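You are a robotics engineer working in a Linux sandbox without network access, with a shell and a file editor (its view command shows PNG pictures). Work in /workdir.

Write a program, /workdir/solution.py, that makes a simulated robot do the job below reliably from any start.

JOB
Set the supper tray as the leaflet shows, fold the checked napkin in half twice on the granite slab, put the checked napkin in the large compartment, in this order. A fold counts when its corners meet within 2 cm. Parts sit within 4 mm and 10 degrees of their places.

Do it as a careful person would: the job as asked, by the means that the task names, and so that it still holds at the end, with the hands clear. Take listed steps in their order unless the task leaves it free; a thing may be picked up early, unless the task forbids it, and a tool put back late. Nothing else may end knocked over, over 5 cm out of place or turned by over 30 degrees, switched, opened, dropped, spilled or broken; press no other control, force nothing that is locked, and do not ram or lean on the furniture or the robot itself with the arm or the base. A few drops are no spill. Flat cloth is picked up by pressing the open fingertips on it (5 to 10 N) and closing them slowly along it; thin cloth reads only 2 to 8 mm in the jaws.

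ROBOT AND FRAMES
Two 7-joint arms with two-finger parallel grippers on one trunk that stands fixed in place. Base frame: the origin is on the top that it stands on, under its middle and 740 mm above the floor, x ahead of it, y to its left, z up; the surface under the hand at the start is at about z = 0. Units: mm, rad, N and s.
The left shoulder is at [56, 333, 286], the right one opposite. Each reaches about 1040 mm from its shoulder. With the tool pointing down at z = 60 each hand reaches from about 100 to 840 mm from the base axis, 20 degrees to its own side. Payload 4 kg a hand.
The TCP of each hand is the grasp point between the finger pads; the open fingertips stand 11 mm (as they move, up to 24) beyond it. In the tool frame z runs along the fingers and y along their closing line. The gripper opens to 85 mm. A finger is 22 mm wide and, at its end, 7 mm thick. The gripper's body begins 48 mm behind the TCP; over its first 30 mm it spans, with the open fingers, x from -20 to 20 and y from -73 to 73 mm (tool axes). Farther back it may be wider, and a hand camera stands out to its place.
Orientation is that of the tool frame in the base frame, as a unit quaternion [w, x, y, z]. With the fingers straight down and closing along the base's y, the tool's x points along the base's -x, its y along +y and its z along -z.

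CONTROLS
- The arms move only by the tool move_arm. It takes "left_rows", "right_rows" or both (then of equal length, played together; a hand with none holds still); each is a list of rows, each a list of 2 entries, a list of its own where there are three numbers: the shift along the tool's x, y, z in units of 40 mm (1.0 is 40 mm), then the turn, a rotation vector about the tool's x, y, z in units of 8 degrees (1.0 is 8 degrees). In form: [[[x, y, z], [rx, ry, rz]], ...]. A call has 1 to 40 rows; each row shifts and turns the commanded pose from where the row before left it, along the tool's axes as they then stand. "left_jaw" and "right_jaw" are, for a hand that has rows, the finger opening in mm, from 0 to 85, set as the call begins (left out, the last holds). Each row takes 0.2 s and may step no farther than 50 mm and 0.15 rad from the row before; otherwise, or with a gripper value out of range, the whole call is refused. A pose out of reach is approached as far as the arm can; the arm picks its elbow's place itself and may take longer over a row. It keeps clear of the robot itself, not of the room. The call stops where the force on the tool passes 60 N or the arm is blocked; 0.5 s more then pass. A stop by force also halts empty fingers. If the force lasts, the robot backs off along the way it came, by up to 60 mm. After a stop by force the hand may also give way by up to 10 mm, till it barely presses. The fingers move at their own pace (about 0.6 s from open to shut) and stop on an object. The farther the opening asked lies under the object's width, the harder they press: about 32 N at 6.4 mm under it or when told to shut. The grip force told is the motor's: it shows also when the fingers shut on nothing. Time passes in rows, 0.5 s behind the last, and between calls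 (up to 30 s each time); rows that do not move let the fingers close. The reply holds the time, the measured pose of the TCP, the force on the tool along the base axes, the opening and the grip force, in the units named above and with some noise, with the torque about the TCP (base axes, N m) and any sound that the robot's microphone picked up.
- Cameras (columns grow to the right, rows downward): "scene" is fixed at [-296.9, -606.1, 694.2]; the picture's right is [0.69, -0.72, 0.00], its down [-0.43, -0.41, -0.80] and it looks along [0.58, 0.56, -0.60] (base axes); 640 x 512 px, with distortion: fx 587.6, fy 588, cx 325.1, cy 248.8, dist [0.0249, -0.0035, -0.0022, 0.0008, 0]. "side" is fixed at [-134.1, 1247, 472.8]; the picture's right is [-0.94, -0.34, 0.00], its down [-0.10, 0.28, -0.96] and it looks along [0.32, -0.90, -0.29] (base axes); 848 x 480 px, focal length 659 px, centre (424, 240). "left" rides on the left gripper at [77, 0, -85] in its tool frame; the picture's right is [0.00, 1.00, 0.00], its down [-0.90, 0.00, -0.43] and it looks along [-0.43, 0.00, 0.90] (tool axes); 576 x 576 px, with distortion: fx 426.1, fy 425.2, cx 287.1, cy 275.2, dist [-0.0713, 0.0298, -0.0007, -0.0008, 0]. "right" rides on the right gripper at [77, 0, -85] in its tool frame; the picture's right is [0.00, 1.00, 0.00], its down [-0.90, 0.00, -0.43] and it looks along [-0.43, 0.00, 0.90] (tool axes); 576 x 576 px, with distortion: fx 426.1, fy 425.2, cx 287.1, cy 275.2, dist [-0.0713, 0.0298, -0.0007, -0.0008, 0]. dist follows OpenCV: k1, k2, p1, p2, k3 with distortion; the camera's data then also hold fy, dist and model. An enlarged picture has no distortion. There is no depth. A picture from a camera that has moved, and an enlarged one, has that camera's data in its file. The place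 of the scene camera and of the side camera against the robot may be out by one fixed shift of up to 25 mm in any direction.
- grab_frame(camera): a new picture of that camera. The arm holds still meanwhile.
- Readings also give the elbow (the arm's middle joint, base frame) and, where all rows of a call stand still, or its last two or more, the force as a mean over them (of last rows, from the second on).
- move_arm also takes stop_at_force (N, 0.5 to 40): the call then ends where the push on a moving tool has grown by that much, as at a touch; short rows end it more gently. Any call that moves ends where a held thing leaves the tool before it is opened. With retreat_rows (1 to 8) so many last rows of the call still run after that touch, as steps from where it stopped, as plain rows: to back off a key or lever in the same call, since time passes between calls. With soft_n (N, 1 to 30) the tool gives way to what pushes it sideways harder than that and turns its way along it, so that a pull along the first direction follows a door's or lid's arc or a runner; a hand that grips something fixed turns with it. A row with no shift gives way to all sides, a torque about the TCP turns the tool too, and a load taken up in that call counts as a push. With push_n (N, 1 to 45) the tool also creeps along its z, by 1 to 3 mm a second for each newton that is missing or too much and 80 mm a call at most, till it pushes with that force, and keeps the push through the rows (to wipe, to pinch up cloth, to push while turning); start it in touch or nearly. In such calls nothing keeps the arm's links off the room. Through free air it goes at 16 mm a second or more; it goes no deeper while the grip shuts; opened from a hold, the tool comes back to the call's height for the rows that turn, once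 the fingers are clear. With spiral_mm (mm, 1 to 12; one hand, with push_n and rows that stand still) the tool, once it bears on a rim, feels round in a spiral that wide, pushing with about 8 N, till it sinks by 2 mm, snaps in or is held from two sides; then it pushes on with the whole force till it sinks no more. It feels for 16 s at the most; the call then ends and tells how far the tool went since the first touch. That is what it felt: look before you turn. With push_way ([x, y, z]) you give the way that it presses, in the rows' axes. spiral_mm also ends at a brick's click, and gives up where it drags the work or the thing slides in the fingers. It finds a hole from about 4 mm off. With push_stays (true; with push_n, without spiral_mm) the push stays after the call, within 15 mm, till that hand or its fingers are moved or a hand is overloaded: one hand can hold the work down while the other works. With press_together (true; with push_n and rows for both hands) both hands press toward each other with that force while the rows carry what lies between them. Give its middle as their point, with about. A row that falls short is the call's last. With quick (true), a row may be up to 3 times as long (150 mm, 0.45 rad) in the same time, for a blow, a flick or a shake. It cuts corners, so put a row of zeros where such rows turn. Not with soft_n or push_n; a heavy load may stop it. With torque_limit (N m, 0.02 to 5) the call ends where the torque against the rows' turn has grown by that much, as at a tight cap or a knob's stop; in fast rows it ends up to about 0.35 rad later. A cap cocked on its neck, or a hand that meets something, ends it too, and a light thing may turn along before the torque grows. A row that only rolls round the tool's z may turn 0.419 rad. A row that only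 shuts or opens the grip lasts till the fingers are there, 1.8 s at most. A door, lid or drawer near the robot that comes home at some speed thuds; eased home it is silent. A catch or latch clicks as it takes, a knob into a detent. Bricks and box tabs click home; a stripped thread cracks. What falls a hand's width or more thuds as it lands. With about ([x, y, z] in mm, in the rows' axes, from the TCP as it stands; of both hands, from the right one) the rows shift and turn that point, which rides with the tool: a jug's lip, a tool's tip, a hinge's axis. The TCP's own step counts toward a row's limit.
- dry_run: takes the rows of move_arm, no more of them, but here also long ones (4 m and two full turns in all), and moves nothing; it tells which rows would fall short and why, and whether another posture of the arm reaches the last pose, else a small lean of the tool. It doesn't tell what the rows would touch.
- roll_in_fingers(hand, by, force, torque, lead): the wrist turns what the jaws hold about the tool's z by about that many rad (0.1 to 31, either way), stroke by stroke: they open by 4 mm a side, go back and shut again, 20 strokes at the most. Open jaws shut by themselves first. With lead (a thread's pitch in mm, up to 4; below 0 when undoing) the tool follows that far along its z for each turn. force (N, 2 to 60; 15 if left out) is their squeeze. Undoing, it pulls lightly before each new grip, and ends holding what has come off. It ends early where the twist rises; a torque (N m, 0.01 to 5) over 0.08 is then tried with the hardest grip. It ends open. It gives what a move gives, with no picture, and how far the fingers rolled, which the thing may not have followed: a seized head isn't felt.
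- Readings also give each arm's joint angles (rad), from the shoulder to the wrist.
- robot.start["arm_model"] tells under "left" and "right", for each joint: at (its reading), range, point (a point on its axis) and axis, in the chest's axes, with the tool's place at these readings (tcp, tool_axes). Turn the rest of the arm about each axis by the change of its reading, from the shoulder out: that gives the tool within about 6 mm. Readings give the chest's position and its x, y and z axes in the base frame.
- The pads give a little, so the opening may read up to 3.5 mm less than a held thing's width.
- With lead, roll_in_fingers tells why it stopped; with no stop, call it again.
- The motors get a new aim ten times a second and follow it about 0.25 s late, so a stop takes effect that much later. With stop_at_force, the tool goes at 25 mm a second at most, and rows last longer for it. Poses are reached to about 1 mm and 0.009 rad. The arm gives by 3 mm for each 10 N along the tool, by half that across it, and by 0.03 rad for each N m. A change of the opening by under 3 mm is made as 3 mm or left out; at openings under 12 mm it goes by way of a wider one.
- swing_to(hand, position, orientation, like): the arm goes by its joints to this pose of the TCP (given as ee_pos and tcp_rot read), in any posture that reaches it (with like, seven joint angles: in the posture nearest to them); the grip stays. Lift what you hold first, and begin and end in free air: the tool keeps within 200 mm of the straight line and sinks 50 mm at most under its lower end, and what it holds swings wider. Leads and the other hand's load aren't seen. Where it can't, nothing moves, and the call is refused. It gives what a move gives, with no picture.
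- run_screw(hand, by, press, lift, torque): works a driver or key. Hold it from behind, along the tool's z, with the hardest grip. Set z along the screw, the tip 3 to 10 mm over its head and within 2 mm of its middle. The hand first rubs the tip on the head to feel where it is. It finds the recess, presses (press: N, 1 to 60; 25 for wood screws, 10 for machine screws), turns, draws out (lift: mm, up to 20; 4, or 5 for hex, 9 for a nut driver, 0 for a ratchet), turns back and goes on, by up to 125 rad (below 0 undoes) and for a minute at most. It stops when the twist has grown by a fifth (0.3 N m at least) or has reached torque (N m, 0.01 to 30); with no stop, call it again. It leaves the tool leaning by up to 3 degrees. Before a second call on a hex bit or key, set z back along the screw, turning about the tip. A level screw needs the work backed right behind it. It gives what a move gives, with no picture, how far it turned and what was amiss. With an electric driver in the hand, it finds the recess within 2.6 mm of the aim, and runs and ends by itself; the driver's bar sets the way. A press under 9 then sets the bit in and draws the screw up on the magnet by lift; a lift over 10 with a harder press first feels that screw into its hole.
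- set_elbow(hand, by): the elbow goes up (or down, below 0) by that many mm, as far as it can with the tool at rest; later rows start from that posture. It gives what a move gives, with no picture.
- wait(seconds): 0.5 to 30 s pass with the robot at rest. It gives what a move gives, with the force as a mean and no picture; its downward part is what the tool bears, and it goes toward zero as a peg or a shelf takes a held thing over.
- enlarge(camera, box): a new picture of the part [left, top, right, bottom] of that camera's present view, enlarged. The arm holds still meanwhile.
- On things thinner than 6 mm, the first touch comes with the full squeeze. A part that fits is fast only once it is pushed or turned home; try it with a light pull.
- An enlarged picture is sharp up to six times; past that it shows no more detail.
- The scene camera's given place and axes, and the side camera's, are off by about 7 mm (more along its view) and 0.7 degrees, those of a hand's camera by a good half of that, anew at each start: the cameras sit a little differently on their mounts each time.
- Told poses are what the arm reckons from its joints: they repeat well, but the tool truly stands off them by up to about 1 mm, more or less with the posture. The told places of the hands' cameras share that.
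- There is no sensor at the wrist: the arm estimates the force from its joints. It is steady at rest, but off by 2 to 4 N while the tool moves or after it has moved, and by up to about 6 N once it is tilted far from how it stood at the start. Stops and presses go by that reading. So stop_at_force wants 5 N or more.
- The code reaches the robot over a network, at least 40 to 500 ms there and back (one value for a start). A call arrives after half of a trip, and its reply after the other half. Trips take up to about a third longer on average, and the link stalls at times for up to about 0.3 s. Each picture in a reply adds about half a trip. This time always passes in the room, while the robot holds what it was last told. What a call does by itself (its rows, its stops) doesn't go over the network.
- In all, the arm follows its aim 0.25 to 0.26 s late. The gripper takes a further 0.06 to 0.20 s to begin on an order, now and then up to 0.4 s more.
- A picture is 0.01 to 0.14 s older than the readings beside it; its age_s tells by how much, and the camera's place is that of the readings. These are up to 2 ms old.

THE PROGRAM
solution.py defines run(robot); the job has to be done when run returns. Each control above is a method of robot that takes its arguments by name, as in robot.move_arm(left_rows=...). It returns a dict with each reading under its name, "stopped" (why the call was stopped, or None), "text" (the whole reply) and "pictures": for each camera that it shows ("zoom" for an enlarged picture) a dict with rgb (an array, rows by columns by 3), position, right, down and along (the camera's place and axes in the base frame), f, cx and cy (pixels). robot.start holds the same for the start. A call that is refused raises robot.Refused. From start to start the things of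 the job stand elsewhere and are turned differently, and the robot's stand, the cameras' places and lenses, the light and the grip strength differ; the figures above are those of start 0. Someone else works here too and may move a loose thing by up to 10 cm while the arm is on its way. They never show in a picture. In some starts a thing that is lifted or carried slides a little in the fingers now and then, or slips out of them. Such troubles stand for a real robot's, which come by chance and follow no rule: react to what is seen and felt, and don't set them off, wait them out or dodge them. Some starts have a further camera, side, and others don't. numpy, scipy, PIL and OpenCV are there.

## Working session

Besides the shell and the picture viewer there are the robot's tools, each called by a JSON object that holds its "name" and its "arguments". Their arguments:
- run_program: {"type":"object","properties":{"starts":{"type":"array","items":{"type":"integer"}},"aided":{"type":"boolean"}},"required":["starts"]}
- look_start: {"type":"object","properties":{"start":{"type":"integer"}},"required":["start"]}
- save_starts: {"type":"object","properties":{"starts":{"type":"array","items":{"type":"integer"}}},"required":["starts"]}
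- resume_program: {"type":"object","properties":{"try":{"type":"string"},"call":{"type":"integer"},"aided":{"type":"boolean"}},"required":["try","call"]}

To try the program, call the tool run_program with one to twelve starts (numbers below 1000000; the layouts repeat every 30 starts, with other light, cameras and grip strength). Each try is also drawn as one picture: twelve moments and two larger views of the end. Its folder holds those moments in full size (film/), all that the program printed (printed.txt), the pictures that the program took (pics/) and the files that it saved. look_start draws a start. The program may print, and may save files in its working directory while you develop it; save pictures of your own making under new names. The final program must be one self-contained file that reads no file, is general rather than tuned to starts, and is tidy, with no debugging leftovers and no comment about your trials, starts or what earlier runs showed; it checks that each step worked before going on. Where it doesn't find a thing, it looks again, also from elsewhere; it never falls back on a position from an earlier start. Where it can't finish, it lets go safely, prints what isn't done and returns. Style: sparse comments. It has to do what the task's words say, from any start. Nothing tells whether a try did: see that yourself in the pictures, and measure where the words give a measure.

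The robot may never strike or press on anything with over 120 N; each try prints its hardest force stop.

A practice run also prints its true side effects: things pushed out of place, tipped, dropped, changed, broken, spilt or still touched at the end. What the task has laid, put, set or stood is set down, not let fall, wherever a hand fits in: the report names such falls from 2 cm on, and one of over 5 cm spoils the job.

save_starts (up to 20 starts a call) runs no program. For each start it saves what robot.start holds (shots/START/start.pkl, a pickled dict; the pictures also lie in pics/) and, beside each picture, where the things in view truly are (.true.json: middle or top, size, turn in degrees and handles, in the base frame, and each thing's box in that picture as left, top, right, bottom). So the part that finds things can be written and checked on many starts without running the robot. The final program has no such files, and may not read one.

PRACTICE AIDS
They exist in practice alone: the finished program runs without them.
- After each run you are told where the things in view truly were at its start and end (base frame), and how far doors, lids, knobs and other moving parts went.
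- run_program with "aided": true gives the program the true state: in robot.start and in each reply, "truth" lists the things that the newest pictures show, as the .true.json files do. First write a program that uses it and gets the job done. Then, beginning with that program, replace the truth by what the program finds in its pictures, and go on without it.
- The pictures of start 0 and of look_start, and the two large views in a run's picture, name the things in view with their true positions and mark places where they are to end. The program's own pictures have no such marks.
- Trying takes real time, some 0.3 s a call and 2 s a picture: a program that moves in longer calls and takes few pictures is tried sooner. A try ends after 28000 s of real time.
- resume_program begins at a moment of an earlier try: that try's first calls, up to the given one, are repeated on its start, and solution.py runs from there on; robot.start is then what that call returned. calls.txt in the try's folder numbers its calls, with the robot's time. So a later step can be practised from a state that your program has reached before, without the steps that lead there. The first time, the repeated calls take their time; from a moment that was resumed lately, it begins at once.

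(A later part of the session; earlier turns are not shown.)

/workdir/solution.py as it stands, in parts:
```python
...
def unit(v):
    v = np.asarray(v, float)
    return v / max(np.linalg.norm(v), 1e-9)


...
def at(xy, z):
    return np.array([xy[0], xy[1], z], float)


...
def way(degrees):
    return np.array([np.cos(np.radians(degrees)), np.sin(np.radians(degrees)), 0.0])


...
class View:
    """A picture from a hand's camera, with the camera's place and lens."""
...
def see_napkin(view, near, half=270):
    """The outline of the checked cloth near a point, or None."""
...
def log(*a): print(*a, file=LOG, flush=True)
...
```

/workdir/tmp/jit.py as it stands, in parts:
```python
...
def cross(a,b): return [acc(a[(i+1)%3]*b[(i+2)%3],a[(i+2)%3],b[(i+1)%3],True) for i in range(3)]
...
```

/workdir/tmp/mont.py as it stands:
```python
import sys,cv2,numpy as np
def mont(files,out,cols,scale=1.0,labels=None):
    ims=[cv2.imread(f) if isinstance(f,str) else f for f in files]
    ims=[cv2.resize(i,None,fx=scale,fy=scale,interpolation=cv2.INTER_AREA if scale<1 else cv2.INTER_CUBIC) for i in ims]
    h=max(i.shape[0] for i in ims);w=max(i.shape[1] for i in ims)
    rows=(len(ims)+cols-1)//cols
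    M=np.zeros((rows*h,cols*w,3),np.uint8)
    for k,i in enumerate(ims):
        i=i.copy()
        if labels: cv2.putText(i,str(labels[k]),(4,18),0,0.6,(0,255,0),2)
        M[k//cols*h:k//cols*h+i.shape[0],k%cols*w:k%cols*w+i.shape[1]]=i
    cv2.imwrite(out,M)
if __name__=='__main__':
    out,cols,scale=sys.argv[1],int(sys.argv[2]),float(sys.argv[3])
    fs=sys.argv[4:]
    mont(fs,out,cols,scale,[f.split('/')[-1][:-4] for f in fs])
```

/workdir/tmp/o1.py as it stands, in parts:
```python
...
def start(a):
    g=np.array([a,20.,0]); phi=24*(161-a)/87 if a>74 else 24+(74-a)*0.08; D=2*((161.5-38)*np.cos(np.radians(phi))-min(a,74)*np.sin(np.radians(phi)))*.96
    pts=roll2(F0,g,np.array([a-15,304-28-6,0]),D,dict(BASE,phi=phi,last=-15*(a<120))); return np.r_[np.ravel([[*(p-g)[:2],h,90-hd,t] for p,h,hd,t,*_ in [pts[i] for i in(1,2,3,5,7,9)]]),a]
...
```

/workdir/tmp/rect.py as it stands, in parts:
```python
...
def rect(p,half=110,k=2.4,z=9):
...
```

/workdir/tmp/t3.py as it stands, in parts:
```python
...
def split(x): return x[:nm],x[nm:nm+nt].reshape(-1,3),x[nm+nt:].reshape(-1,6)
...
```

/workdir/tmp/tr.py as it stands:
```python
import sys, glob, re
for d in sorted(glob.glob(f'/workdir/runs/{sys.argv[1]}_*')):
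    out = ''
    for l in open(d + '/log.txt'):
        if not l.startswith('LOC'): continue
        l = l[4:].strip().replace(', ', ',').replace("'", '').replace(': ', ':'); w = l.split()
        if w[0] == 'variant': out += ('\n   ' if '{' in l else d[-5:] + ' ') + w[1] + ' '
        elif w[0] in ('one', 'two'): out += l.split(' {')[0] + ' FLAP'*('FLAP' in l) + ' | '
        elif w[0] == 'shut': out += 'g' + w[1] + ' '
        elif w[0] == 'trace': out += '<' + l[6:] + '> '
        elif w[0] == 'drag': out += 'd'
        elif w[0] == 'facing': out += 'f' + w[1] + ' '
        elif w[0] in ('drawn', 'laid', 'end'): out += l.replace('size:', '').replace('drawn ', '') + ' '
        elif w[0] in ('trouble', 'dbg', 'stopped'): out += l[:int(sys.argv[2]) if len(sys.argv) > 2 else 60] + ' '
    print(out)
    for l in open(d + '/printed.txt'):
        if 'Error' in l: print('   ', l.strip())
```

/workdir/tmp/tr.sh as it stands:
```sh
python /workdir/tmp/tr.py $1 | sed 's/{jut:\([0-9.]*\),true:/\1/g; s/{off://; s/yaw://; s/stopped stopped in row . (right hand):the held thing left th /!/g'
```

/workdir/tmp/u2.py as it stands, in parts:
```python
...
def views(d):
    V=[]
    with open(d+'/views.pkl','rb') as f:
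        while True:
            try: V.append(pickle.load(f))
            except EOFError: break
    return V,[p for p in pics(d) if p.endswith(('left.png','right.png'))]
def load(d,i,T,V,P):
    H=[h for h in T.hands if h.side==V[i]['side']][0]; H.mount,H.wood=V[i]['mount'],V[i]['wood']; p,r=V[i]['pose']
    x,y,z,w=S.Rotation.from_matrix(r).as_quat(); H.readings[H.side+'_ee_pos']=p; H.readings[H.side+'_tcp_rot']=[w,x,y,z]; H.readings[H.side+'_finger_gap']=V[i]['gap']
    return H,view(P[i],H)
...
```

{"name": "run_program", "arguments": {"starts": [19440,19442,19453,19447,19481,19478,19490,19493,19515,19510,19525,19517], "aided": true}}

```text
start 19440: the program ran to its end; ended at 187 s after 77 calls; force stops 0; side effects: none; picture: runs/077_start19440/film.png
truly, at the start (base frame, mm): soup cup middle [277.0, 378.0, 34.0], turned -109.0 degrees; soup cup cover middle [344.0, 318.0, 17.0], turned -93.0 degrees; salt pot middle [447.0, 454.0, 27.0], turned 125.0 degrees; pepper pot middle [530.0, 531.0, 27.0], turned -140.0 degrees; relish dish middle [460.0, 334.0, 16.0], turned -91.0 degrees; beech soup spoon middle [193.0, 418.0, 7.0], turned -59.0 degrees; checked napkin middle [371.0, -241.0, 8.0], its own corners [[209.0, -69.0, 9.0], [202.0, -392.0, 9.0], [525.0, -406.0, 9.0], [532.0, -82.0, 9.0]], 100% lying open; granite slab top [371.0, -240.0, 8.0], turned -91.0 degrees; large compartment top [301.0, 161.0, 6.0], turned -91.0 degrees; supper tray middle [357.0, 130.0, 9.0], turned -91.0 degrees; leaflet middle [646.0, 176.0, 133.0], turned -91.0 degrees; empanada middle [422.0, 624.0, 23.0], turned -88.0 degrees; empanada middle [340.0, 626.0, 23.0], turned -97.0 degrees; walnut board middle [340.0, 626.0, 6.0], turned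 -91.0 degrees; empanada middle [258.0, 627.0, 23.0], turned -86.0 degrees
truly, at the end (base frame, mm): soup cup middle [277.0, 378.0, 34.0], turned -109.0 degrees; soup cup cover middle [344.0, 318.0, 17.0], turned -93.0 degrees; salt pot middle [447.0, 454.0, 27.0], turned 125.0 degrees; pepper pot middle [530.0, 531.0, 27.0], turned -140.0 degrees; relish dish middle [460.0, 334.0, 16.0], turned -91.0 degrees; beech soup spoon middle [193.0, 418.0, 7.0], turned -59.0 degrees; checked napkin middle [294.0, 164.0, 10.0], its own corners [[378.0, 83.0, 7.0], [375.0, 82.0, 7.0], [372.0, 93.0, 7.0], [355.0, 95.0, 7.0]], 28% lying open; granite slab top [371.0, -240.0, 8.0], turned -91.0 degrees; large compartment top [301.0, 161.0, 6.0], turned -91.0 degrees; supper tray middle [357.0, 130.0, 9.0], turned -91.0 degrees; leaflet middle [646.0, 176.0, 133.0], turned -91.0 degrees

start 19442: the program ran to its end; ended at 198 s after 81 calls; force stops 0; side effects: none; picture: runs/077_start19442/film.png
truly, at the start (base frame, mm): soup cup middle [270.0, 428.0, 34.0], turned -118.0 degrees; soup cup cover middle [388.0, 401.0, 17.0], turned -88.0 degrees; salt pot middle [488.0, 572.0, 27.0], turned 119.0 degrees; pepper pot middle [584.0, 579.0, 27.0], turned -162.0 degrees; relish dish middle [500.0, 486.0, 16.0], turned -52.0 degrees; beech soup spoon middle [170.0, 454.0, 7.0], turned -52.0 degrees; checked napkin middle [371.0, -170.0, 8.0], its own corners [[209.0, 2.0, 9.0], [202.0, -322.0, 9.0], [525.0, -335.0, 9.0], [532.0, -12.0, 9.0]], 100% lying open; granite slab top [371.0, -169.0, 8.0], turned -91.0 degrees; large compartment top [301.0, 232.0, 6.0], turned -91.0 degrees; supper tray middle [357.0, 201.0, 9.0], turned -91.0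 degrees; leaflet middle [646.0, 247.0, 133.0], turned -91.0 degrees; empanada middle [422.0, 695.0, 23.0], turned -88.0 degrees; empanada middle [340.0, 696.0, 23.0], turned -97.0 degrees; walnut board middle [340.0, 696.0, 6.0], turned -91.0 degrees; empanada middle [258.0, 698.0, 23.0], turned -86.0 degrees
truly, at the end (base frame, mm): soup cup middle [270.0, 428.0, 34.0], turned -118.0 degrees; soup cup cover middle [388.0, 401.0, 17.0], turned -88.0 degrees; salt pot middle [488.0, 572.0, 27.0], turned 119.0 degrees; pepper pot middle [584.0, 579.0, 27.0], turned -162.0 degrees; relish dish middle [500.0, 486.0, 16.0], turned -52.0 degrees; beech soup spoon middle [170.0, 454.0, 7.0], turned -52.0 degrees; checked napkin middle [293.0, 236.0, 10.0], its own corners [[376.0, 158.0, 8.0], [371.0, 158.0, 8.0], [369.0, 157.0, 7.0], [361.0, 162.0, 7.0]], 27% lying open; granite slab top [371.0, -169.0, 8.0], turned -91.0 degrees; large compartment top [301.0, 232.0, 6.0], turned -91.0 degrees; supper tray middle [357.0, 201.0, 9.0], turned -91.0 degrees; leaflet middle [646.0, 247.0, 133.0], turned -91.0 degrees; empanada middle [258.0, 698.0, 23.0], turned -86.0 degrees

start 19453: the program ran to its end; ended at 196 s after 82 calls; force stops 0; side effects: none; picture: runs/077_start19453/film.png
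truly, at the start (base frame, mm): soup cup middle [270.0, 349.0, 34.0], turned -82.0 degrees; soup cup cover middle [416.0, 380.0, 17.0], turned -92.0 degrees; salt pot middle [472.0, 497.0, 27.0], turned 49.0 degrees; pepper pot middle [510.0, 434.0, 27.0], turned -59.0 degrees; relish dish middle [536.0, 542.0, 16.0], turned -54.0 degrees; beech soup spoon middle [328.0, 483.0, 7.0], turned -88.0 degrees; checked napkin middle [407.0, -205.0, 8.0], its own corners [[244.0, -33.0, 9.0], [237.0, -357.0, 9.0], [560.0, -370.0, 9.0], [567.0, -47.0, 9.0]], 100% lying open; granite slab top [406.0, -205.0, 8.0], turned -91.0 degrees; large compartment top [336.0, 197.0, 6.0], turned -91.0 degrees; supper tray middle [392.0, 166.0, 9.0], turned -91.0 degrees; leaflet middle [682.0, 233.0, 133.0], turned -91.0 degrees; empanada middle [457.0, 660.0, 23.0], turned -88.0 degrees
truly, at the end (base frame, mm): soup cup middle [270.0, 349.0, 34.0], turned -82.0 degrees; soup cup cover middle [416.0, 380.0, 17.0], turned -92.0 degrees; salt pot middle [472.0, 497.0, 27.0], turned 49.0 degrees; pepper pot middle [510.0, 434.0, 27.0], turned -59.0 degrees; relish dish middle [536.0, 542.0, 16.0], turned -54.0 degrees; beech soup spoon middle [328.0, 483.0, 7.0], turned -88.0 degrees; checked napkin middle [339.0, 203.0, 9.0], its own corners [[421.0, 123.0, 8.0], [411.0, 123.0, 8.0], [410.0, 121.0, 8.0], [409.0, 125.0, 7.0]], 28% lying open; granite slab top [406.0, -205.0, 8.0], turned -91.0 degrees; large compartment top [336.0, 197.0, 6.0], turned -91.0 degrees; supper tray middle [392.0, 166.0, 9.0], turned -91.0 degrees; leaflet middle [682.0, 233.0, 133.0], turned -91.0 degrees

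start 19447: the program ran to its end; ended at 204 s after 79 calls; force stops 0; side effects: none; picture: runs/077_start19447/film.png
truly, at the start (base frame, mm): soup cup middle [195.0, 393.0, 34.0], turned -91.0 degrees; soup cup cover middle [359.0, 448.0, 17.0], turned -61.0 degrees; salt pot middle [471.0, 526.0, 27.0], turned -104.0 degrees; pepper pot middle [545.0, 609.0, 27.0], turned -119.0 degrees; relish dish middle [511.0, 457.0, 16.0], turned -95.0 degrees; beech soup spoon middle [264.0, 553.0, 7.0], turned -97.0 degrees; checked napkin middle [407.0, -135.0, 8.0], its own corners [[244.0, 37.0, 9.0], [237.0, -286.0, 9.0], [560.0, -300.0, 9.0], [567.0, 24.0, 9.0]], 100% lying open; granite slab top [406.0, -134.0, 8.0], turned -91.0 degrees; large compartment top [336.0, 267.0, 6.0], turned -91.0 degrees; empanada middle [457.0, 730.0, 23.0], turned -88.0 degrees; empanada middle [375.0, 732.0, 23.0], turned -97.0 degrees; walnut board middle [375.0, 732.0, 6.0], turned -91.0 degrees; empanada middle [293.0, 733.0, 23.0], turned -86.0 degrees; supper tray middle [392.0, 236.0, 9.0], turned -91.0 degrees; leaflet middle [682.0, 282.0, 133.0], turned -91.0 degrees; white pizza box inner wall middle [387.0, 870.0, 2.0], turned to 0.0 degrees (shut 90.0, open 0.0)
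truly, at the end (base frame, mm): soup cup middle [195.0, 393.0, 34.0], turned -91.0 degrees; soup cup cover middle [359.0, 448.0, 17.0], turned -61.0 degrees; salt pot middle [471.0, 526.0, 27.0], turned -104.0 degrees; pepper pot middle [545.0, 609.0, 27.0], turned -119.0 degrees; relish dish middle [511.0, 457.0, 16.0], turned -95.0 degrees; beech soup spoon middle [264.0, 553.0, 7.0], turned -97.0 degrees; checked napkin middle [334.0, 270.0, 10.0], its own corners [[415.0, 189.0, 9.0], [412.0, 190.0, 8.0], [407.0, 192.0, 7.0], [401.0, 198.0, 7.0]], 27% lying open; large compartment top [336.0, 267.0, 6.0], turned -91.0 degrees; supper tray middle [392.0, 236.0, 9.0], turned -91.0 degrees; leaflet middle [682.0, 282.0, 133.0], turned -91.0 degrees
truly, parts that move: white pizza box inner wall turns from 90 (shut) to 0 (open) degrees: 0 at the start, 0 to 0 on the way, 0 at the end

start 19481: the program ran to its end; ended at 207 s after 81 calls; force stops 0; side effects: none; picture: runs/077_start19481/film.png
truly, at the start (base frame, mm): soup cup middle [253.0, 339.0, 34.0], turned -119.0 degrees; soup cup cover middle [339.0, 319.0, 17.0], turned -109.0 degrees; salt pot middle [505.0, 434.0, 27.0], turned -8.0 degrees; pepper pot middle [489.0, 507.0, 27.0], turned -145.0 degrees; relish dish middle [418.0, 375.0, 16.0], turned -66.0 degrees; beech soup spoon middle [153.0, 444.0, 7.0], turned -118.0 degrees; checked napkin middle [371.0, -241.0, 8.0], its own corners [[209.0, -69.0, 9.0], [202.0, -392.0, 9.0], [525.0, -406.0, 9.0], [532.0, -82.0, 9.0]], 100% lying open; granite slab top [371.0, -240.0, 8.0], turned -91.0 degrees; large compartment top [301.0, 161.0, 6.0], turned -91.0 degrees; supper tray middle [357.0, 130.0, 9.0],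 turned -91.0 degrees; leaflet middle [646.0, 176.0, 133.0], turned -91.0 degrees; empanada middle [422.0, 624.0, 23.0], turned -88.0 degrees; empanada middle [340.0, 626.0, 23.0], turned -97.0 degrees; walnut board middle [340.0, 626.0, 6.0], turned -91.0 degrees
truly, at the end (base frame, mm): soup cup middle [253.0, 339.0, 34.0], turned -119.0 degrees; soup cup cover middle [339.0, 319.0, 17.0], turned -109.0 degrees; salt pot middle [505.0, 434.0, 27.0], turned -8.0 degrees; pepper pot middle [489.0, 507.0, 27.0], turned -145.0 degrees; relish dish middle [418.0, 375.0, 16.0], turned -66.0 degrees; beech soup spoon middle [153.0, 444.0, 7.0], turned -118.0 degrees; checked napkin middle [300.0, 164.0, 10.0], its own corners [[381.0, 84.0, 9.0], [377.0, 86.0, 9.0], [374.0, 86.0, 8.0], [371.0, 91.0, 7.0]], 27% lying open; granite slab top [371.0, -240.0, 8.0], turned -91.0 degrees; large compartment top [301.0, 161.0, 6.0], turned -91.0 degrees; supper tray middle [357.0, 130.0, 9.0], turned -91.0 degrees; leaflet middle [646.0, 176.0, 133.0], turned -91.0 degrees

start 19478: the program ran to its end; ended at 218 s after 88 calls; force stops 0; side effects: none; picture: runs/077_start19478/film.png
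truly, at the start (base frame, mm): soup cup middle [174.0, 412.0, 34.0], turned -91.0 degrees; soup cup cover middle [348.0, 394.0, 17.0], turned -99.0 degrees; salt pot middle [452.0, 499.0, 27.0], turned -144.0 degrees; pepper pot middle [536.0, 554.0, 27.0], turned -92.0 degrees; relish dish middle [460.0, 404.0, 16.0], turned -91.0 degrees; beech soup spoon middle [333.0, 525.0, 7.0], turned -67.0 degrees; checked napkin middle [371.0, -170.0, 8.0], its own corners [[209.0, 2.0, 9.0], [202.0, -322.0, 9.0], [525.0, -335.0, 9.0], [532.0, -12.0, 9.0]], 100% lying open; granite slab top [371.0, -169.0, 8.0], turned -91.0 degrees; large compartment top [301.0, 232.0, 6.0], turned -91.0 degrees; leaflet middle [646.0, 247.0, 133.0], turned -91.0 degrees; empanada middle [422.0, 695.0, 23.0], turned -88.0 degrees; empanada middle [340.0, 696.0, 23.0], turned -97.0 degrees; walnut board middle [340.0, 696.0, 6.0], turned -91.0 degrees; supper tray middle [357.0, 201.0, 9.0], turned -91.0 degrees; empanada middle [258.0, 698.0, 23.0], turned -86.0 degrees
truly, at the end (base frame, mm): soup cup middle [174.0, 412.0, 34.0], turned -91.0 degrees; soup cup cover middle [348.0, 394.0, 17.0], turned -99.0 degrees; salt pot middle [452.0, 499.0, 27.0], turned -144.0 degrees; pepper pot middle [536.0, 554.0, 27.0], turned -92.0 degrees; relish dish middle [460.0, 404.0, 16.0], turned -91.0 degrees; beech soup spoon middle [333.0, 525.0, 7.0], turned -67.0 degrees; checked napkin middle [299.0, 225.0, 9.0], its own corners [[376.0, 140.0, 7.0], [372.0, 144.0, 7.0], [375.0, 148.0, 7.0], [373.0, 160.0, 7.0]], 27% lying open; granite slab top [371.0, -169.0, 8.0], turned -91.0 degrees; large compartment top [301.0, 232.0, 6.0], turned -91.0 degrees; supper tray middle [357.0, 201.0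, 9.0], turned -91.0 degrees; leaflet middle [646.0, 247.0, 133.0], turned -91.0 degrees; empanada middle [258.0, 698.0, 23.0], turned -86.0 degrees

start 19490: the program ran to its end; ended at 205 s after 81 calls; force stops 0; side effects: none; picture: runs/077_start19490/film.png
truly, at the start (base frame, mm): soup cup middle [174.0, 371.0, 34.0], turned -120.0 degrees; soup cup cover middle [350.0, 382.0, 17.0], turned -114.0 degrees; salt pot middle [532.0, 478.0, 27.0], turned -162.0 degrees; pepper pot middle [555.0, 573.0, 27.0], turned -180.0 degrees; relish dish middle [481.0, 415.0, 16.0], turned -60.0 degrees; beech soup spoon middle [251.0, 483.0, 7.0], turned -98.0 degrees; checked napkin middle [407.0, -205.0, 8.0], its own corners [[244.0, -33.0, 9.0], [237.0, -357.0, 9.0], [560.0, -370.0, 9.0], [567.0, -47.0, 9.0]], 100% lying open; granite slab top [406.0, -205.0, 8.0], turned -91.0 degrees; large compartment top [336.0, 197.0, 6.0], turned -91.0 degrees; leaflet middle [682.0, 211.0, 133.0], turned -91.0 degrees; empanada middle [457.0, 660.0, 23.0], turned -88.0 degrees; supper tray middle [392.0, 166.0, 9.0], turned -91.0 degrees; empanada middle [375.0, 661.0, 23.0], turned -97.0 degrees; walnut board middle [375.0, 661.0, 6.0], turned -91.0 degrees; empanada middle [293.0, 662.0, 23.0], turned -86.0 degrees
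truly, at the end (base frame, mm): soup cup middle [174.0, 371.0, 34.0], turned -120.0 degrees; soup cup cover middle [350.0, 382.0, 17.0], turned -114.0 degrees; salt pot middle [532.0, 478.0, 27.0], turned -162.0 degrees; pepper pot middle [555.0, 573.0, 27.0], turned -180.0 degrees; relish dish middle [481.0, 415.0, 16.0], turned -60.0 degrees; beech soup spoon middle [251.0, 483.0, 7.0], turned -98.0 degrees; checked napkin middle [336.0, 198.0, 10.0], its own corners [[420.0, 116.0, 8.0], [415.0, 116.0, 8.0], [413.0, 127.0, 7.0], [409.0, 135.0, 7.0]], 28% lying open; granite slab top [406.0, -205.0, 8.0], turned -91.0 degrees; large compartment top [336.0, 197.0, 6.0], turned -91.0 degrees; supper tray middle [392.0, 166.0, 9.0], turned -91.0 degrees; leaflet middle [682.0, 211.0, 133.0], turned -91.0 degrees

start 19493: the program ran to its end; ended at 201 s after 82 calls; force stops 0; side effects: none; picture: runs/077_start19493/film.png
truly, at the start (base frame, mm): soup cup middle [100.0, 68.0, 34.0], turned -82.0 degrees; soup cup cover middle [263.0, 34.0, 17.0], turned -61.0 degrees; salt pot middle [514.0, 137.0, 27.0], turned 87.0 degrees; pepper pot middle [450.0, 173.0, 27.0], turned 61.0 degrees; relish dish middle [419.0, 83.0, 16.0], turned -73.0 degrees; beech soup spoon middle [273.0, 144.0, 7.0], turned -67.0 degrees; checked napkin middle [371.0, -524.0, 8.0], its own corners [[209.0, -352.0, 9.0], [202.0, -675.0, 9.0], [525.0, -689.0, 9.0], [532.0, -365.0, 9.0]], 100% lying open; granite slab top [371.0, -523.0, 8.0], turned -91.0 degrees; large compartment top [301.0, -122.0, 6.0], turned -91.0 degrees; supper tray middle [357.0, -152.0, 9.0], turned -91.0 degrees; leaflet middle [646.0, -107.0, 133.0], turned -91.0 degrees
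truly, at the end (base frame, mm): soup cup middle [100.0, 68.0, 34.0], turned -82.0 degrees; soup cup cover middle [263.0, 34.0, 17.0], turned -61.0 degrees; salt pot middle [514.0, 137.0, 27.0], turned 87.0 degrees; pepper pot middle [450.0, 173.0, 27.0], turned 61.0 degrees; relish dish middle [419.0, 83.0, 16.0], turned -73.0 degrees; beech soup spoon middle [273.0, 144.0, 7.0], turned -67.0 degrees; checked napkin middle [298.0, -126.0, 9.0], its own corners [[378.0, -208.0, 8.0], [373.0, -204.0, 8.0], [373.0, -204.0, 7.0], [371.0, -191.0, 7.0]], 27% lying open; granite slab top [371.0, -523.0, 8.0], turned -91.0 degrees; large compartment top [301.0, -122.0, 6.0], turned -91.0 degrees; supper tray middle [357.0, -153.0, 9.0], turned -91.0 degrees; leaflet middle [646.0, -107.0, 133.0], turned -91.0 degrees
truly, parts that move: white pizza box left side turns from 90 (shut) to 0 (open) degrees: 0 at the start, 0 to 0 on the way, 0 at the end

start 19515: the program ran to its end; ended at 218 s after 89 calls; force stops 0; side effects: none; picture: runs/077_start19515/film.png
truly, at the start (base frame, mm): soup cup middle [212.0, 354.0, 34.0], turned -113.0 degrees; soup cup cover middle [351.0, 317.0, 17.0], turned -88.0 degrees; salt pot middle [479.0, 436.0, 27.0], turned 11.0 degrees; pepper pot middle [508.0, 508.0, 27.0], turned -35.0 degrees; relish dish middle [418.0, 386.0, 16.0], turned -73.0 degrees; beech soup spoon middle [293.0, 458.0, 7.0], turned -82.0 degrees; checked napkin middle [371.0, -241.0, 8.0], its own corners [[209.0, -69.0, 9.0], [202.0, -392.0, 9.0], [525.0, -406.0, 9.0], [532.0, -82.0, 9.0]], 100% lying open; granite slab top [371.0, -240.0, 8.0], turned -91.0 degrees; large compartment top [301.0, 161.0, 6.0], turned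 -91.0 degrees; supper tray middle [357.0, 130.0, 9.0], turned -91.0 degrees; leaflet middle [646.0, 176.0, 133.0], turned -91.0 degrees; empanada middle [422.0, 624.0, 23.0], turned -88.0 degrees; empanada middle [340.0, 626.0, 23.0], turned -97.0 degrees; walnut board middle [340.0, 626.0, 6.0], turned -91.0 degrees
truly, at the end (base frame, mm): soup cup middle [212.0, 354.0, 34.0], turned -113.0 degrees; soup cup cover middle [351.0, 317.0, 17.0], turned -88.0 degrees; salt pot middle [479.0, 436.0, 27.0], turned 11.0 degrees; pepper pot middle [508.0, 508.0, 27.0], turned -35.0 degrees; relish dish middle [418.0, 386.0, 16.0], turned -73.0 degrees; beech soup spoon middle [293.0, 458.0, 7.0], turned -82.0 degrees; checked napkin middle [298.0, 168.0, 10.0], its own corners [[378.0, 87.0, 9.0], [371.0, 90.0, 8.0], [374.0, 91.0, 8.0], [371.0, 96.0, 7.0]], 28% lying open; granite slab top [371.0, -240.0, 8.0], turned -91.0 degrees; large compartment top [301.0, 161.0, 6.0], turned -91.0 degrees; supper tray middle [357.0, 130.0, 9.0], turned -91.0 degrees; leaflet middle [646.0, 176.0, 133.0], turned -91.0 degrees
truly, parts that move: white pizza box left front ear turns from 90 (shut) to 0 (open) degrees: -0 at the start, -0 to -0 on the way, -0 at the end

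start 19510: the program ran to its end; ended at 202 s after 81 calls; force stops 0; side effects: none; picture: runs/077_start19510/film.png
truly, at the start (base frame, mm): soup cup middle [258.0, 459.0, 34.0], turned -129.0 degrees; soup cup cover middle [184.0, 398.0, 17.0], turned -63.0 degrees; salt pot middle [528.0, 585.0, 27.0], turned 156.0 degrees; pepper pot middle [509.0, 483.0, 27.0], turned 81.0 degrees; relish dish middle [392.0, 382.0, 16.0], turned -75.0 degrees; beech soup spoon middle [277.0, 522.0, 7.0], turned -83.0 degrees; checked napkin middle [371.0, -170.0, 8.0], its own corners [[209.0, 2.0, 9.0], [202.0, -322.0, 9.0], [525.0, -335.0, 9.0], [532.0, -12.0, 9.0]], 100% lying open; granite slab top [371.0, -169.0, 8.0], turned -91.0 degrees; large compartment top [301.0, 232.0, 6.0], turned -91.0 degrees; empanada middle [422.0, 695.0, 23.0], turned -88.0 degrees; empanada middle [340.0, 696.0, 23.0], turned -97.0 degrees; walnut board middle [340.0, 696.0, 6.0], turned -91.0 degrees; empanada middle [258.0, 698.0, 23.0], turned -86.0 degrees; supper tray middle [357.0, 201.0, 9.0], turned -91.0 degrees; leaflet middle [646.0, 247.0, 133.0], turned -91.0 degrees; white pizza box inner wall middle [352.0, 834.0, 2.0], turned to 0.0 degrees (shut 90.0, open 0.0)
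truly, at the end (base frame, mm): soup cup middle [258.0, 459.0, 34.0], turned -129.0 degrees; soup cup cover middle [184.0, 398.0, 17.0], turned -63.0 degrees; salt pot middle [528.0, 585.0, 27.0], turned 156.0 degrees; pepper pot middle [509.0, 483.0, 27.0], turned 81.0 degrees; relish dish middle [392.0, 382.0, 16.0], turned -75.0 degrees; beech soup spoon middle [277.0, 522.0, 7.0], turned -83.0 degrees; checked napkin middle [298.0, 232.0, 10.0], its own corners [[375.0, 150.0, 11.0], [368.0, 147.0, 7.0], [374.0, 157.0, 8.0], [373.0, 162.0, 7.0]], 28% lying open; granite slab top [371.0, -169.0, 8.0], turned -91.0 degrees; large compartment top [301.0, 232.0, 6.0], turned -91.0 degrees; supper tray middle [357.0, 201.0, 9.0], turned -91.0 degrees; leaflet middle [646.0, 247.0, 133.0], turned -91.0 degrees; empanada middle [258.0, 698.0, 23.0], turned -86.0 degrees
truly, parts that move: white pizza box inner wall turns from 90 (shut) to 0 (open) degrees: 0 at the start, 0 to 0 on the way, 0 at the end

start 19525: the program ran to its end; ended at 205 s after 81 calls; force stops 0; side effects: none; picture: runs/077_start19525/film.png
truly, at the start (base frame, mm): soup cup middle [203.0, 337.0, 34.0], turned -84.0 degrees; soup cup cover middle [368.0, 368.0, 17.0], turned -76.0 degrees; salt pot middle [494.0, 485.0, 27.0], turned -139.0 degrees; pepper pot middle [557.0, 548.0, 27.0], turned -3.0 degrees; relish dish middle [516.0, 406.0, 16.0], turned -112.0 degrees; beech soup spoon middle [300.0, 466.0, 7.0], turned -80.0 degrees; checked napkin middle [407.0, -205.0, 8.0], its own corners [[244.0, -33.0, 9.0], [237.0, -357.0, 9.0], [560.0, -370.0, 9.0], [567.0, -47.0, 9.0]], 100% lying open; granite slab top [406.0, -205.0, 8.0], turned -91.0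 degrees; large compartment top [336.0, 197.0, 6.0], turned -91.0 degrees; supper tray middle [392.0, 166.0, 9.0], turned -91.0 degrees; empanada middle [457.0, 660.0, 23.0], turned -88.0 degrees; empanada middle [375.0, 661.0, 23.0], turned -97.0 degrees; walnut board middle [375.0, 661.0, 6.0], turned -91.0 degrees; leaflet middle [682.0, 211.0, 133.0], turned -91.0 degrees; empanada middle [293.0, 662.0, 23.0], turned -86.0 degrees; white pizza box inner wall middle [387.0, 799.0, 2.0], turned to 0.0 degrees (shut 90.0, open 0.0)
truly, at the end (base frame, mm): soup cup middle [203.0, 337.0, 34.0], turned -84.0 degrees; soup cup cover middle [368.0, 368.0, 17.0], turned -76.0 degrees; salt pot middle [494.0, 485.0, 27.0], turned -139.0 degrees; pepper pot middle [557.0, 548.0, 27.0], turned -3.0 degrees; relish dish middle [516.0, 406.0, 16.0], turned -112.0 degrees; beech soup spoon middle [300.0, 466.0, 7.0], turned -80.0 degrees; checked napkin middle [338.0, 200.0, 10.0], its own corners [[415.0, 116.0, 9.0], [410.0, 117.0, 8.0], [410.0, 121.0, 7.0], [408.0, 126.0, 7.0]], 28% lying open; granite slab top [406.0, -205.0, 8.0], turned -91.0 degrees; large compartment top [336.0, 197.0, 6.0], turned -91.0 degrees; supper tray middle [392.0, 166.0, 9.0], turned -91.0 degrees; leaflet middle [682.0, 211.0, 133.0], turned -91.0 degrees
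truly, parts that move: white pizza box inner wall turns from 90 (shut) to 0 (open) degrees: 0 at the start, 0 to 0 on the way, 0 at the end

start 19517: the program ran to its end; ended at 197 s after 81 calls; force stops 0; side effects: none; picture: runs/077_start19517/film.png
truly, at the start (base frame, mm): soup cup middle [207.0, 451.0, 34.0], turned -71.0 degrees; soup cup cover middle [358.0, 411.0, 17.0], turned -105.0 degrees; salt pot middle [522.0, 486.0, 27.0], turned -59.0 degrees; pepper pot middle [457.0, 512.0, 27.0], turned 115.0 degrees; relish dish middle [511.0, 577.0, 16.0], turned -92.0 degrees; beech soup spoon middle [325.0, 449.0, 7.0], turned -61.0 degrees; checked napkin middle [371.0, -170.0, 8.0], its own corners [[209.0, 2.0, 9.0], [202.0, -322.0, 9.0], [525.0, -335.0, 9.0], [532.0, -12.0, 9.0]], 100% lying open; granite slab top [371.0, -169.0, 8.0], turned -91.0 degrees; large compartment top [301.0, 232.0, 6.0], turned -91.0 degrees; empanada middle [422.0, 695.0, 23.0], turned -88.0 degrees; supper tray middle [357.0, 201.0, 9.0], turned -91.0 degrees; empanada middle [340.0, 696.0, 23.0], turned -97.0 degrees; walnut board middle [340.0, 696.0, 6.0], turned -91.0 degrees; leaflet middle [646.0, 247.0, 133.0], turned -91.0 degrees; empanada middle [258.0, 698.0, 23.0], turned -86.0 degrees
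truly, at the end (base frame, mm): soup cup middle [207.0, 451.0, 34.0], turned -71.0 degrees; soup cup cover middle [358.0, 411.0, 17.0], turned -105.0 degrees; salt pot middle [522.0, 486.0, 27.0], turned -59.0 degrees; pepper pot middle [457.0, 512.0, 27.0], turned 115.0 degrees; relish dish middle [511.0, 577.0, 16.0], turned -92.0 degrees; beech soup spoon middle [325.0, 449.0, 7.0], turned -61.0 degrees; checked napkin middle [300.0, 233.0, 10.0], its own corners [[376.0, 147.0, 8.0], [309.0, 209.0, 8.0], [374.0, 157.0, 7.0], [373.0, 162.0, 7.0]], 27% lying open; granite slab top [371.0, -169.0, 8.0], turned -91.0 degrees; large compartment top [301.0, 232.0, 6.0], turned -91.0 degrees; supper tray middle [357.0, 201.0, 9.0], turned -91.0 degrees; leaflet middle [646.0, 247.0, 133.0], turned -91.0 degrees; empanada middle [258.0, 698.0, 23.0], turned -86.0 degrees
```

```bash
cd /workdir; bash tmp/tr.sh 077 | cut -c1-200; cd tmp; cat > rect2.py <<'E'
"""rect2.py NNN tags [start...]: rectified tagged views"""
import sys,glob,pickle,cv2,numpy as np
from rect import rect, mont
run=sys.argv[1]; tags=sys.argv[2].split(','); only=sys.argv[3:]; ims=[];lb=[]
for d in sorted(glob.glob('/workdir/runs/%s_*'%run),key=lambda d:int(d.split('start')[1])):
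    if only and not any(d.endswith(o) for o in only): continue
    V=[]
    with open(d+'/views.pkl','rb') as f:
        while True:
            try: V.append(pickle.load(f))
            except EOFError: break
    Hd=[p for p in sorted(glob.glob(d+'/pics/*.png'),key=lambda p:int(p.split('/')[-1].split('_')[0])) if '/000_' not in p and p.endswith(('left.png','right.png'))]
    for t in tags:
        fs=[p for p,v in zip(Hd,V) if v['tag']==t]
        if not fs: ims.append(np.zeros((300,300,3),np.uint8)); lb.append('none'); continue
        ims.append(rect(fs[-1],100,1.5)); lb.append(d.split('start')[1]+' '+t)
mont(ims,'/workdir/tmp/m1.png',6 if len(tags)>1 else 4,1,lb)
E
python rect2.py 077 two,end
```

```text
19440 0/0 g1.6 one [-1,0] [16,-2] t25 | g2.1 two [3,2] [-6,2] [-8,17] sp 19 t40 | f-91 g2.9 end [-1,-3] [10,-6] [12,-23] sp 26 t38 [-7,0],ext:90,[160,162]} 
19442 2/0 g1.6 one [-1,3] [8,2] t26 | g2.0 two [0,4] [0,4] [-5,12] sp 13 t33 | f-91 g3.2 end [0,-5] [-1,-7] [4,-15] sp 16 t31 [-9,3],ext:94,[159,162]} 
19447 7/0 g1.6 one [0,4] [6,3] t26 | g1.9 two [-1,3] [-3,5] [-9,11] sp 14 t33 | f-91 g3.2 end [1,-3] [3,-8] [9,-14] sp 17 t32 [-1,2],ext:89,[157,161]} 
19453 13/0 g1.4 one [-8,2] [2,1] t26 | g2.2 two [-1,9] [3,8] [-2,8] sp 9 t32 | !f-90 g3.2 end [0,-10] [-2,-11] [2,-12] sp 12 t29 [3,4],ext:87,[160,157]} 
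19478 8/1 g1.8 one [-1,6] [0,5] t26 | g2.1 two [-1,4] [-7,-1] [-14,-2] sp 14 t33 | f-91 g3.1 end [4,-4] [8,-1] [20,-3] sp 20 t33 [-2,-9],ext:91,[160,159]} 
19481 11/1 g1.6 one [0,7] [4,5] t26 | g2.0 two [-3,3] [-4,4] [-9,7] sp 11 t33 | f-91 g2.7 end [2,-4] [2,-7] [7,-10] sp 12 t28 [-2,2],ext:86,[157,160]} 
19490 20/1 g1.6 one [-1,6] [3,5] t26 | g2.1 two [1,5] [-12,2] [-18,4] sp 19 t31 | f-91 g2.9 end [0,-5] [11,-7] [19,-11] sp 22 t24 [0,0],ext:87,[158,160]} 
19493 23/1 g1.5 one [-1,8] [-1,7] t26 | g1.9 two [-4,5] [-4,3] [-11,2] sp 11 t33 | f-91 g3.0 end [4,-5] [4,-5] [17,-7] sp 18 t32 [-3,-6],ext:91,[160,159]} 
19510 10/2 g1.6 one [-4,5] [1,4] t26 | g2.0 two [3,7] [-8,-3] [-13,-3] sp 19 t34 | f-91 g3.2 end [-3,-7] [7,-1] [12,-2] sp 16 t31 [-3,-1],ext:86,[160,160]} 
19515 15/2 g1.5 one [-4,3] [5,3] t26 | g1.9 two [-4,6] [-5,2] [-12,4] sp 13 t34 | f-91 g3.0 end [3,-7] [4,-4] [9,-7] sp 11 t26 [-4,6],ext:89,[158,161]} 
19517 17/2 g1.5 one [-3,5] [3,4] t26 | g2.0 two [-68,63] [-10,-2] [-16,-2] sp 93 t35 | f-91 g3.5 end [61,-68] [10,-2] [15,-3] sp 91 t30 [-1,-1],ext:83,[157,159]} 
19525 25/2 g1.5 one [-1,6] [3,5] t26 | g2.0 two [-1,5] [-6,3] [-12,5] sp 13 t33 | f-91 g3.2 end [1,-5] [5,-5] [10,-7] sp 12 t26 [2,2],ext:88,[158,159]} 
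```

View /workdir/tmp/m1.png

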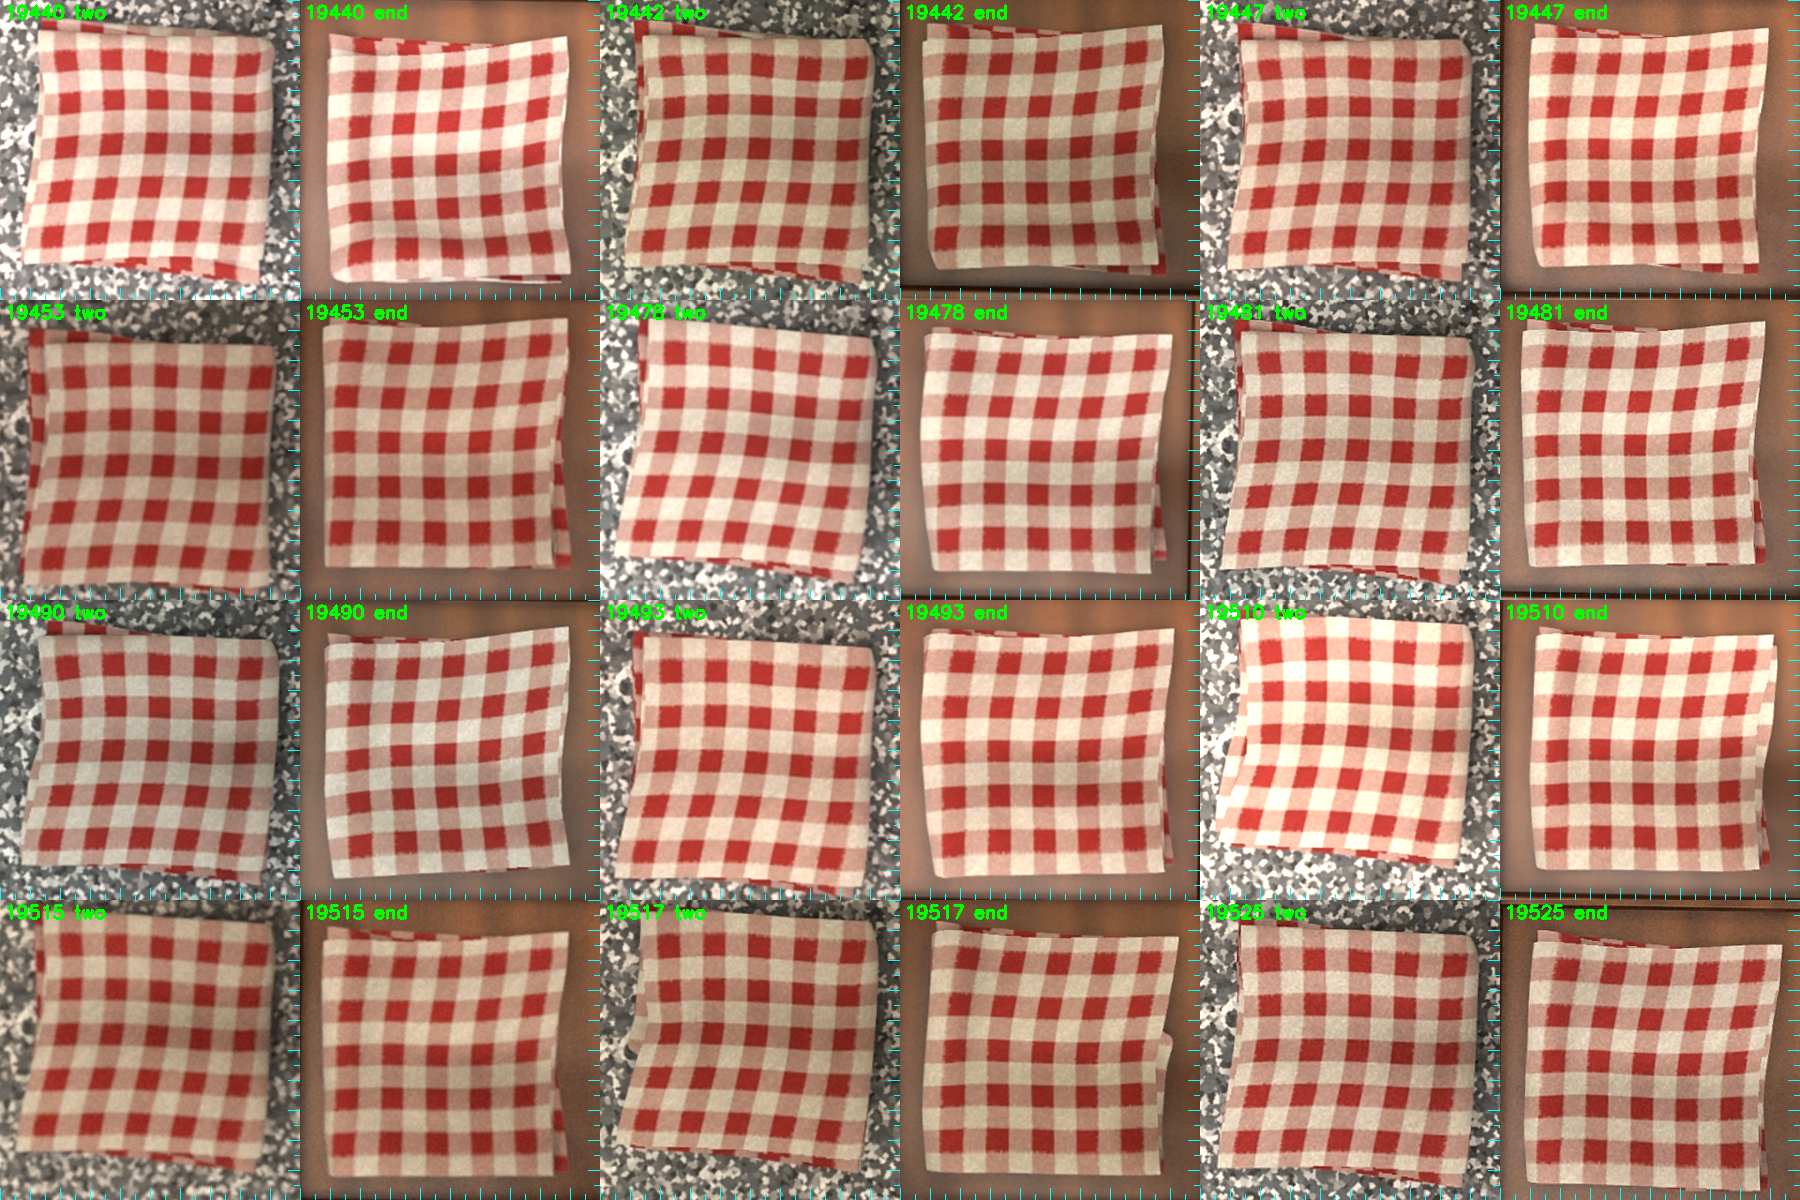

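```bash
cd /workdir/tmp && cat > ref2.py <<'E'
import sys,glob,re,json,cv2,numpy as np,importlib.util,types
spec=importlib.util.spec_from_file_location('S','/workdir/old/v76/solution.py'); S=importlib.util.module_from_spec(spec); spec.loader.exec_module(S)
import pickle
for run in sys.argv[1:]:
  for d in sorted(glob.glob('/workdir/runs/%s_*'%run)):
    V=[]
    with open(d+'/views.pkl','rb') as f:
        while True:
            try: V.append(pickle.load(f))
            except EOFError: break
    Hd=[p for p in sorted(glob.glob(d+'/pics/*.png'),key=lambda p:int(p.split('/')[-1].split('_')[0])) if '/000_' not in p and p.endswith(('left.png','right.png'))]
    tags=[v['tag'] for v in V]
    if 'two' not in tags: continue
    p=Hd[tags.index('two')-1]; c=json.load(open(p[:-4]+'.json')); c['rgb']=cv2.imread(p)[...,::-1]
    hand=types.SimpleNamespace(mount=np.zeros(6),gap=85,wood=np.ones(3)); v=S.View(c,hand)
    z=S.CLOTH+2; a=v.axes[:,2]; near=v.position+a*(z-v.position[2])/a[2]
    o=S.see_napkin(v,near); front=int(d.split('start')[1])%30 in (1,6,9,14,16,28,3,4,5,12,22,26,27,29)
    inward,asd=(S.way(-1),S.way(89)) if front else (S.way(89),S.way(-1)); side=-asd
    cor=lambda *w:S.at(max(o.corners,key=lambda c:c@sum(w)),0)
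    st,tg,s2,t2=cor(side,-inward),cor(side,inward),cor(-side,-inward),cor(-side,inward)
    aside=S.unit(s2-st+t2-tg); ahead=np.sign(np.cross(inward,aside)[2])*np.cross(aside,S.UP)
    L=[l[4:].split(' {')[0].strip() for l in open(d+'/log.txt') if l.startswith(('LOC one','LOC two','LOC end'))]
    print(d[-5:],int(d.split('start')[1])//30%3,'own %5.1f crease %5.1f'%((tg-st)@aside,(t2-s2)@aside),'len %5.0f %5.0f'%((tg-st)@ahead,(t2-s2)@ahead),' | '.join(re.sub(r' t\d+','',l).replace(', ',',') for l in L))
E
python ref2.py 077 075 067
```

```text
19440 0 own   8.3 crease  10.7 len   312   314 one [-1,0] [16,-2] | two [3,2] [-6,2] [-8,17] sp 19 | end [-1,-3] [10,-6] [12,-23] sp 26
19442 0 own  11.7 crease  13.6 len   324   326 one [-1,3] [8,2] | two [0,4] [0,4] [-5,12] sp 13 | end [0,-5] [-1,-7] [4,-15] sp 16
19447 0 own  10.4 crease  12.3 len   312   310 one [0,4] [6,3] | two [-1,3] [-3,5] [-9,11] sp 14 | end [1,-3] [3,-8] [9,-14] sp 17
19453 0 own  15.7 crease  17.0 len   326   327 one [-8,2] [2,1] | two [-1,9] [3,8] [-2,8] sp 9 | end [0,-10] [-2,-11] [2,-12] sp 12
19478 1 own  11.7 crease  12.2 len   325   323 one [-1,6] [0,5] | two [-1,4] [-7,-1] [-14,-2] sp 14 | end [4,-4] [8,-1] [20,-3] sp 20
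19481 1 own  12.4 crease  13.8 len   325   327 one [0,7] [4,5] | two [-3,3] [-4,4] [-9,7] sp 11 | end [2,-4] [2,-7] [7,-10] sp 12
19490 1 own  11.5 crease  14.2 len   322   323 one [-1,6] [3,5] | two [1,5] [-12,2] [-18,4] sp 19 | end [0,-5] [11,-7] [19,-11] sp 22
19493 1 own  11.7 crease  12.9 len   329   326 one [-1,8] [-1,7] | two [-4,5] [-4,3] [-11,2] sp 11 | end [4,-5] [4,-5] [17,-7] sp 18
19510 2 own  10.8 crease  11.3 len   320   321 one [-4,5] [1,4] | two [3,7] [-8,-3] [-13,-3] sp 19 | end [-3,-7] [7,-1] [12,-2] sp 16
19515 2 own  12.0 crease  15.9 len   326   327 one [-4,3] [5,3] | two [-4,6] [-5,2] [-12,4] sp 13 | end [3,-7] [4,-4] [9,-7] sp 11
19517 2 own  13.6 crease  15.7 len   325   326 one [-3,5] [3,4] | two [-68,63] [-10,-2] [-16,-2] sp 93 | end [61,-68] [10,-2] [15,-3] sp 91
19525 2 own  13.1 crease  15.1 len   327   328 one [-1,6] [3,5] | two [-1,5] [-6,3] [-12,5] sp 13 | end [1,-5] [5,-5] [10,-7] sp 12
19107 0 own  -4.4 crease  -9.4 len   322   327 one [-8,2] [11,-2] | two [2,5] [4,-6] [4,6] sp 12 | end [8,-2] [-1,-5] [12,1] sp 14
19111 1 own   0.1 crease  -5.6 len   325   331 one [-5,3] [6,1] | two [0,5] [5,-2] [4,5] sp 9 | end [5,0] [3,-9] [11,-2] sp 11
19169 2 own   1.4 crease  -2.5 len   327   328 one [-3,5] [4,3] | two [-1,3] [4,-9] [0,-3] sp 13 | end [3,-1] [-6,-6] [1,2] sp 11
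19176 0 own   3.8 crease  -1.4 len   317   324 one [-9,3] [4,-1] | two [-1,7] [8,-4] [7,1] sp 14 | end [7,1] [1,-8] [7,-2] sp 11
19205 1 own  -6.4 crease  -8.6 len   324   326 one [-7,-1] [14,-3] | two [4,7] [9,-4] [11,10] sp 15 | end [7,-5] [0,-12] [17,-7] sp 18
19239 2 own  -8.9 crease  -9.0 len   323   326 one [-3,1] [12,-2] | two [-29,51] [7,-5] [7,8] sp 67 | end [48,37] [1,-6] [16,-4] sp 64
19272 0 own  -1.4 crease  -5.4 len   325   327 one [-4,4] [4,3] | two [-1,3] [5,-8] [1,-3] sp 13 | end [4,1] [-5,-4] [2,3] sp 10
19312 1 own  -1.0 crease  -2.5 len   329   330 one [-3,5] [1,5] | two [-2,4] [7,0] [2,3] sp 10 | end [4,1] [3,-7] [8,1] sp 9
19346 2 own  -0.8 crease  -5.1 len   318   321 one [-4,5] [4,3] | two [1,5] [5,-4] [2,1] sp 10 | end [4,0] [-1,-6] [5,1] sp 9
19364 0 own  -6.8 crease  -9.2 len   322   325 one [-7,-1] [14,-4] | two [3,6] [7,-2] [9,12] sp 15 | end [6,-5] [2,-12] [17,-2] sp 18
19396 1 own  -7.8 crease  -8.5 len   329   333 one [-3,3] [11,-1] | two [2,4] [6,-6] [5,8] sp 14 | end [4,-5] [-2,-11] [14,-1] sp 19
19438 2 own  -0.3 crease  -1.4 len   332   336 one [-4,7] [1,4] | two [-1,4] [4,-5] [0,-3] sp 10 | end [10,-2] [6,-8] [9,0] sp 10
16920 0 own   9.9 crease  11.0 len   327   329 one [-1,8] [3,6] | two [-2,3] [-1,3] [-8,5] sp 9 | end [0,-5] [0,-7] [8,-8] sp 11
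16952 1 own  11.6 crease  14.0 len   332   330 one [-4,5] [1,4] | two [2,6] [3,2] [-3,2] sp 6 | end [-2,-9] [-2,-7] [3,-9] sp 9
16988 2 own  11.4 crease  14.3 len   327   327 one [-4,6] [1,4] | two [3,7] [1,2] [-5,2] sp 9 | end [-1,-8] [-1,-5] [4,-6] sp 8
17021 0 own  11.7 crease  12.1 len   326   325 one [-2,6] [2,5] | two [1,5] [2,1] [-5,1] sp 7 | end [-1,-6] [-1,-3] [4,-5] sp 6
17053 1 own  12.7 crease  12.2 len   331   323 one [-1,10] [-6,10] | two [-6,1] [1,2] [-9,-6] sp 13 | end [6,-1] [1,-5] [11,2] sp 12
17089 2 own  13.7 crease  15.6 len   326   323 one [0,3] [10,1] | two [12,3] [4,-13] [0,-3] sp 18 | end [-6,2] [1,9] [3,-2] sp 11
17121 0 own   9.8 crease  11.5 len   322   324 one [0,6] [4,5] | two [2,1] [-3,-5] [-9,-1] sp 11 | end [2,-2] [5,1] [9,-3] sp 9
17137 1 own  13.9 crease  17.8 len   326   328 one [-4,4] [5,2] | two [-2,5] [7,5] [1,7] sp 9 | end [2,-5] [-4,-9] [2,-11] sp 11
17183 2 own  12.2 crease  12.7 len   325   323 one [-6,7] [-3,6] | two [3,9] [3,7] [-4,3] sp 9 | end [-2,-9] [-3,-9] [3,-5] sp 9
17205 0 own  11.0 crease  13.4 len   328   333 one [1,5] [9,4] | two [1,0] [1,-5] [-4,3] sp 9 | end [1,0] [2,4] [6,-5] sp 10
17240 1 own  11.7 crease  14.7 len   326   327 one [-2,5] [5,4] | two [-1,5] [5,4] [-1,6] sp 6 | end [1,-5] [-2,-8] [3,-10] sp 10
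17267 2 own  14.4 crease  16.7 len   326   329 one [-3,4] [5,3] | two [-2,5] [7,5] [1,7] sp 9 | end [3,-5] [-5,-7] [0,-8] sp 9
```

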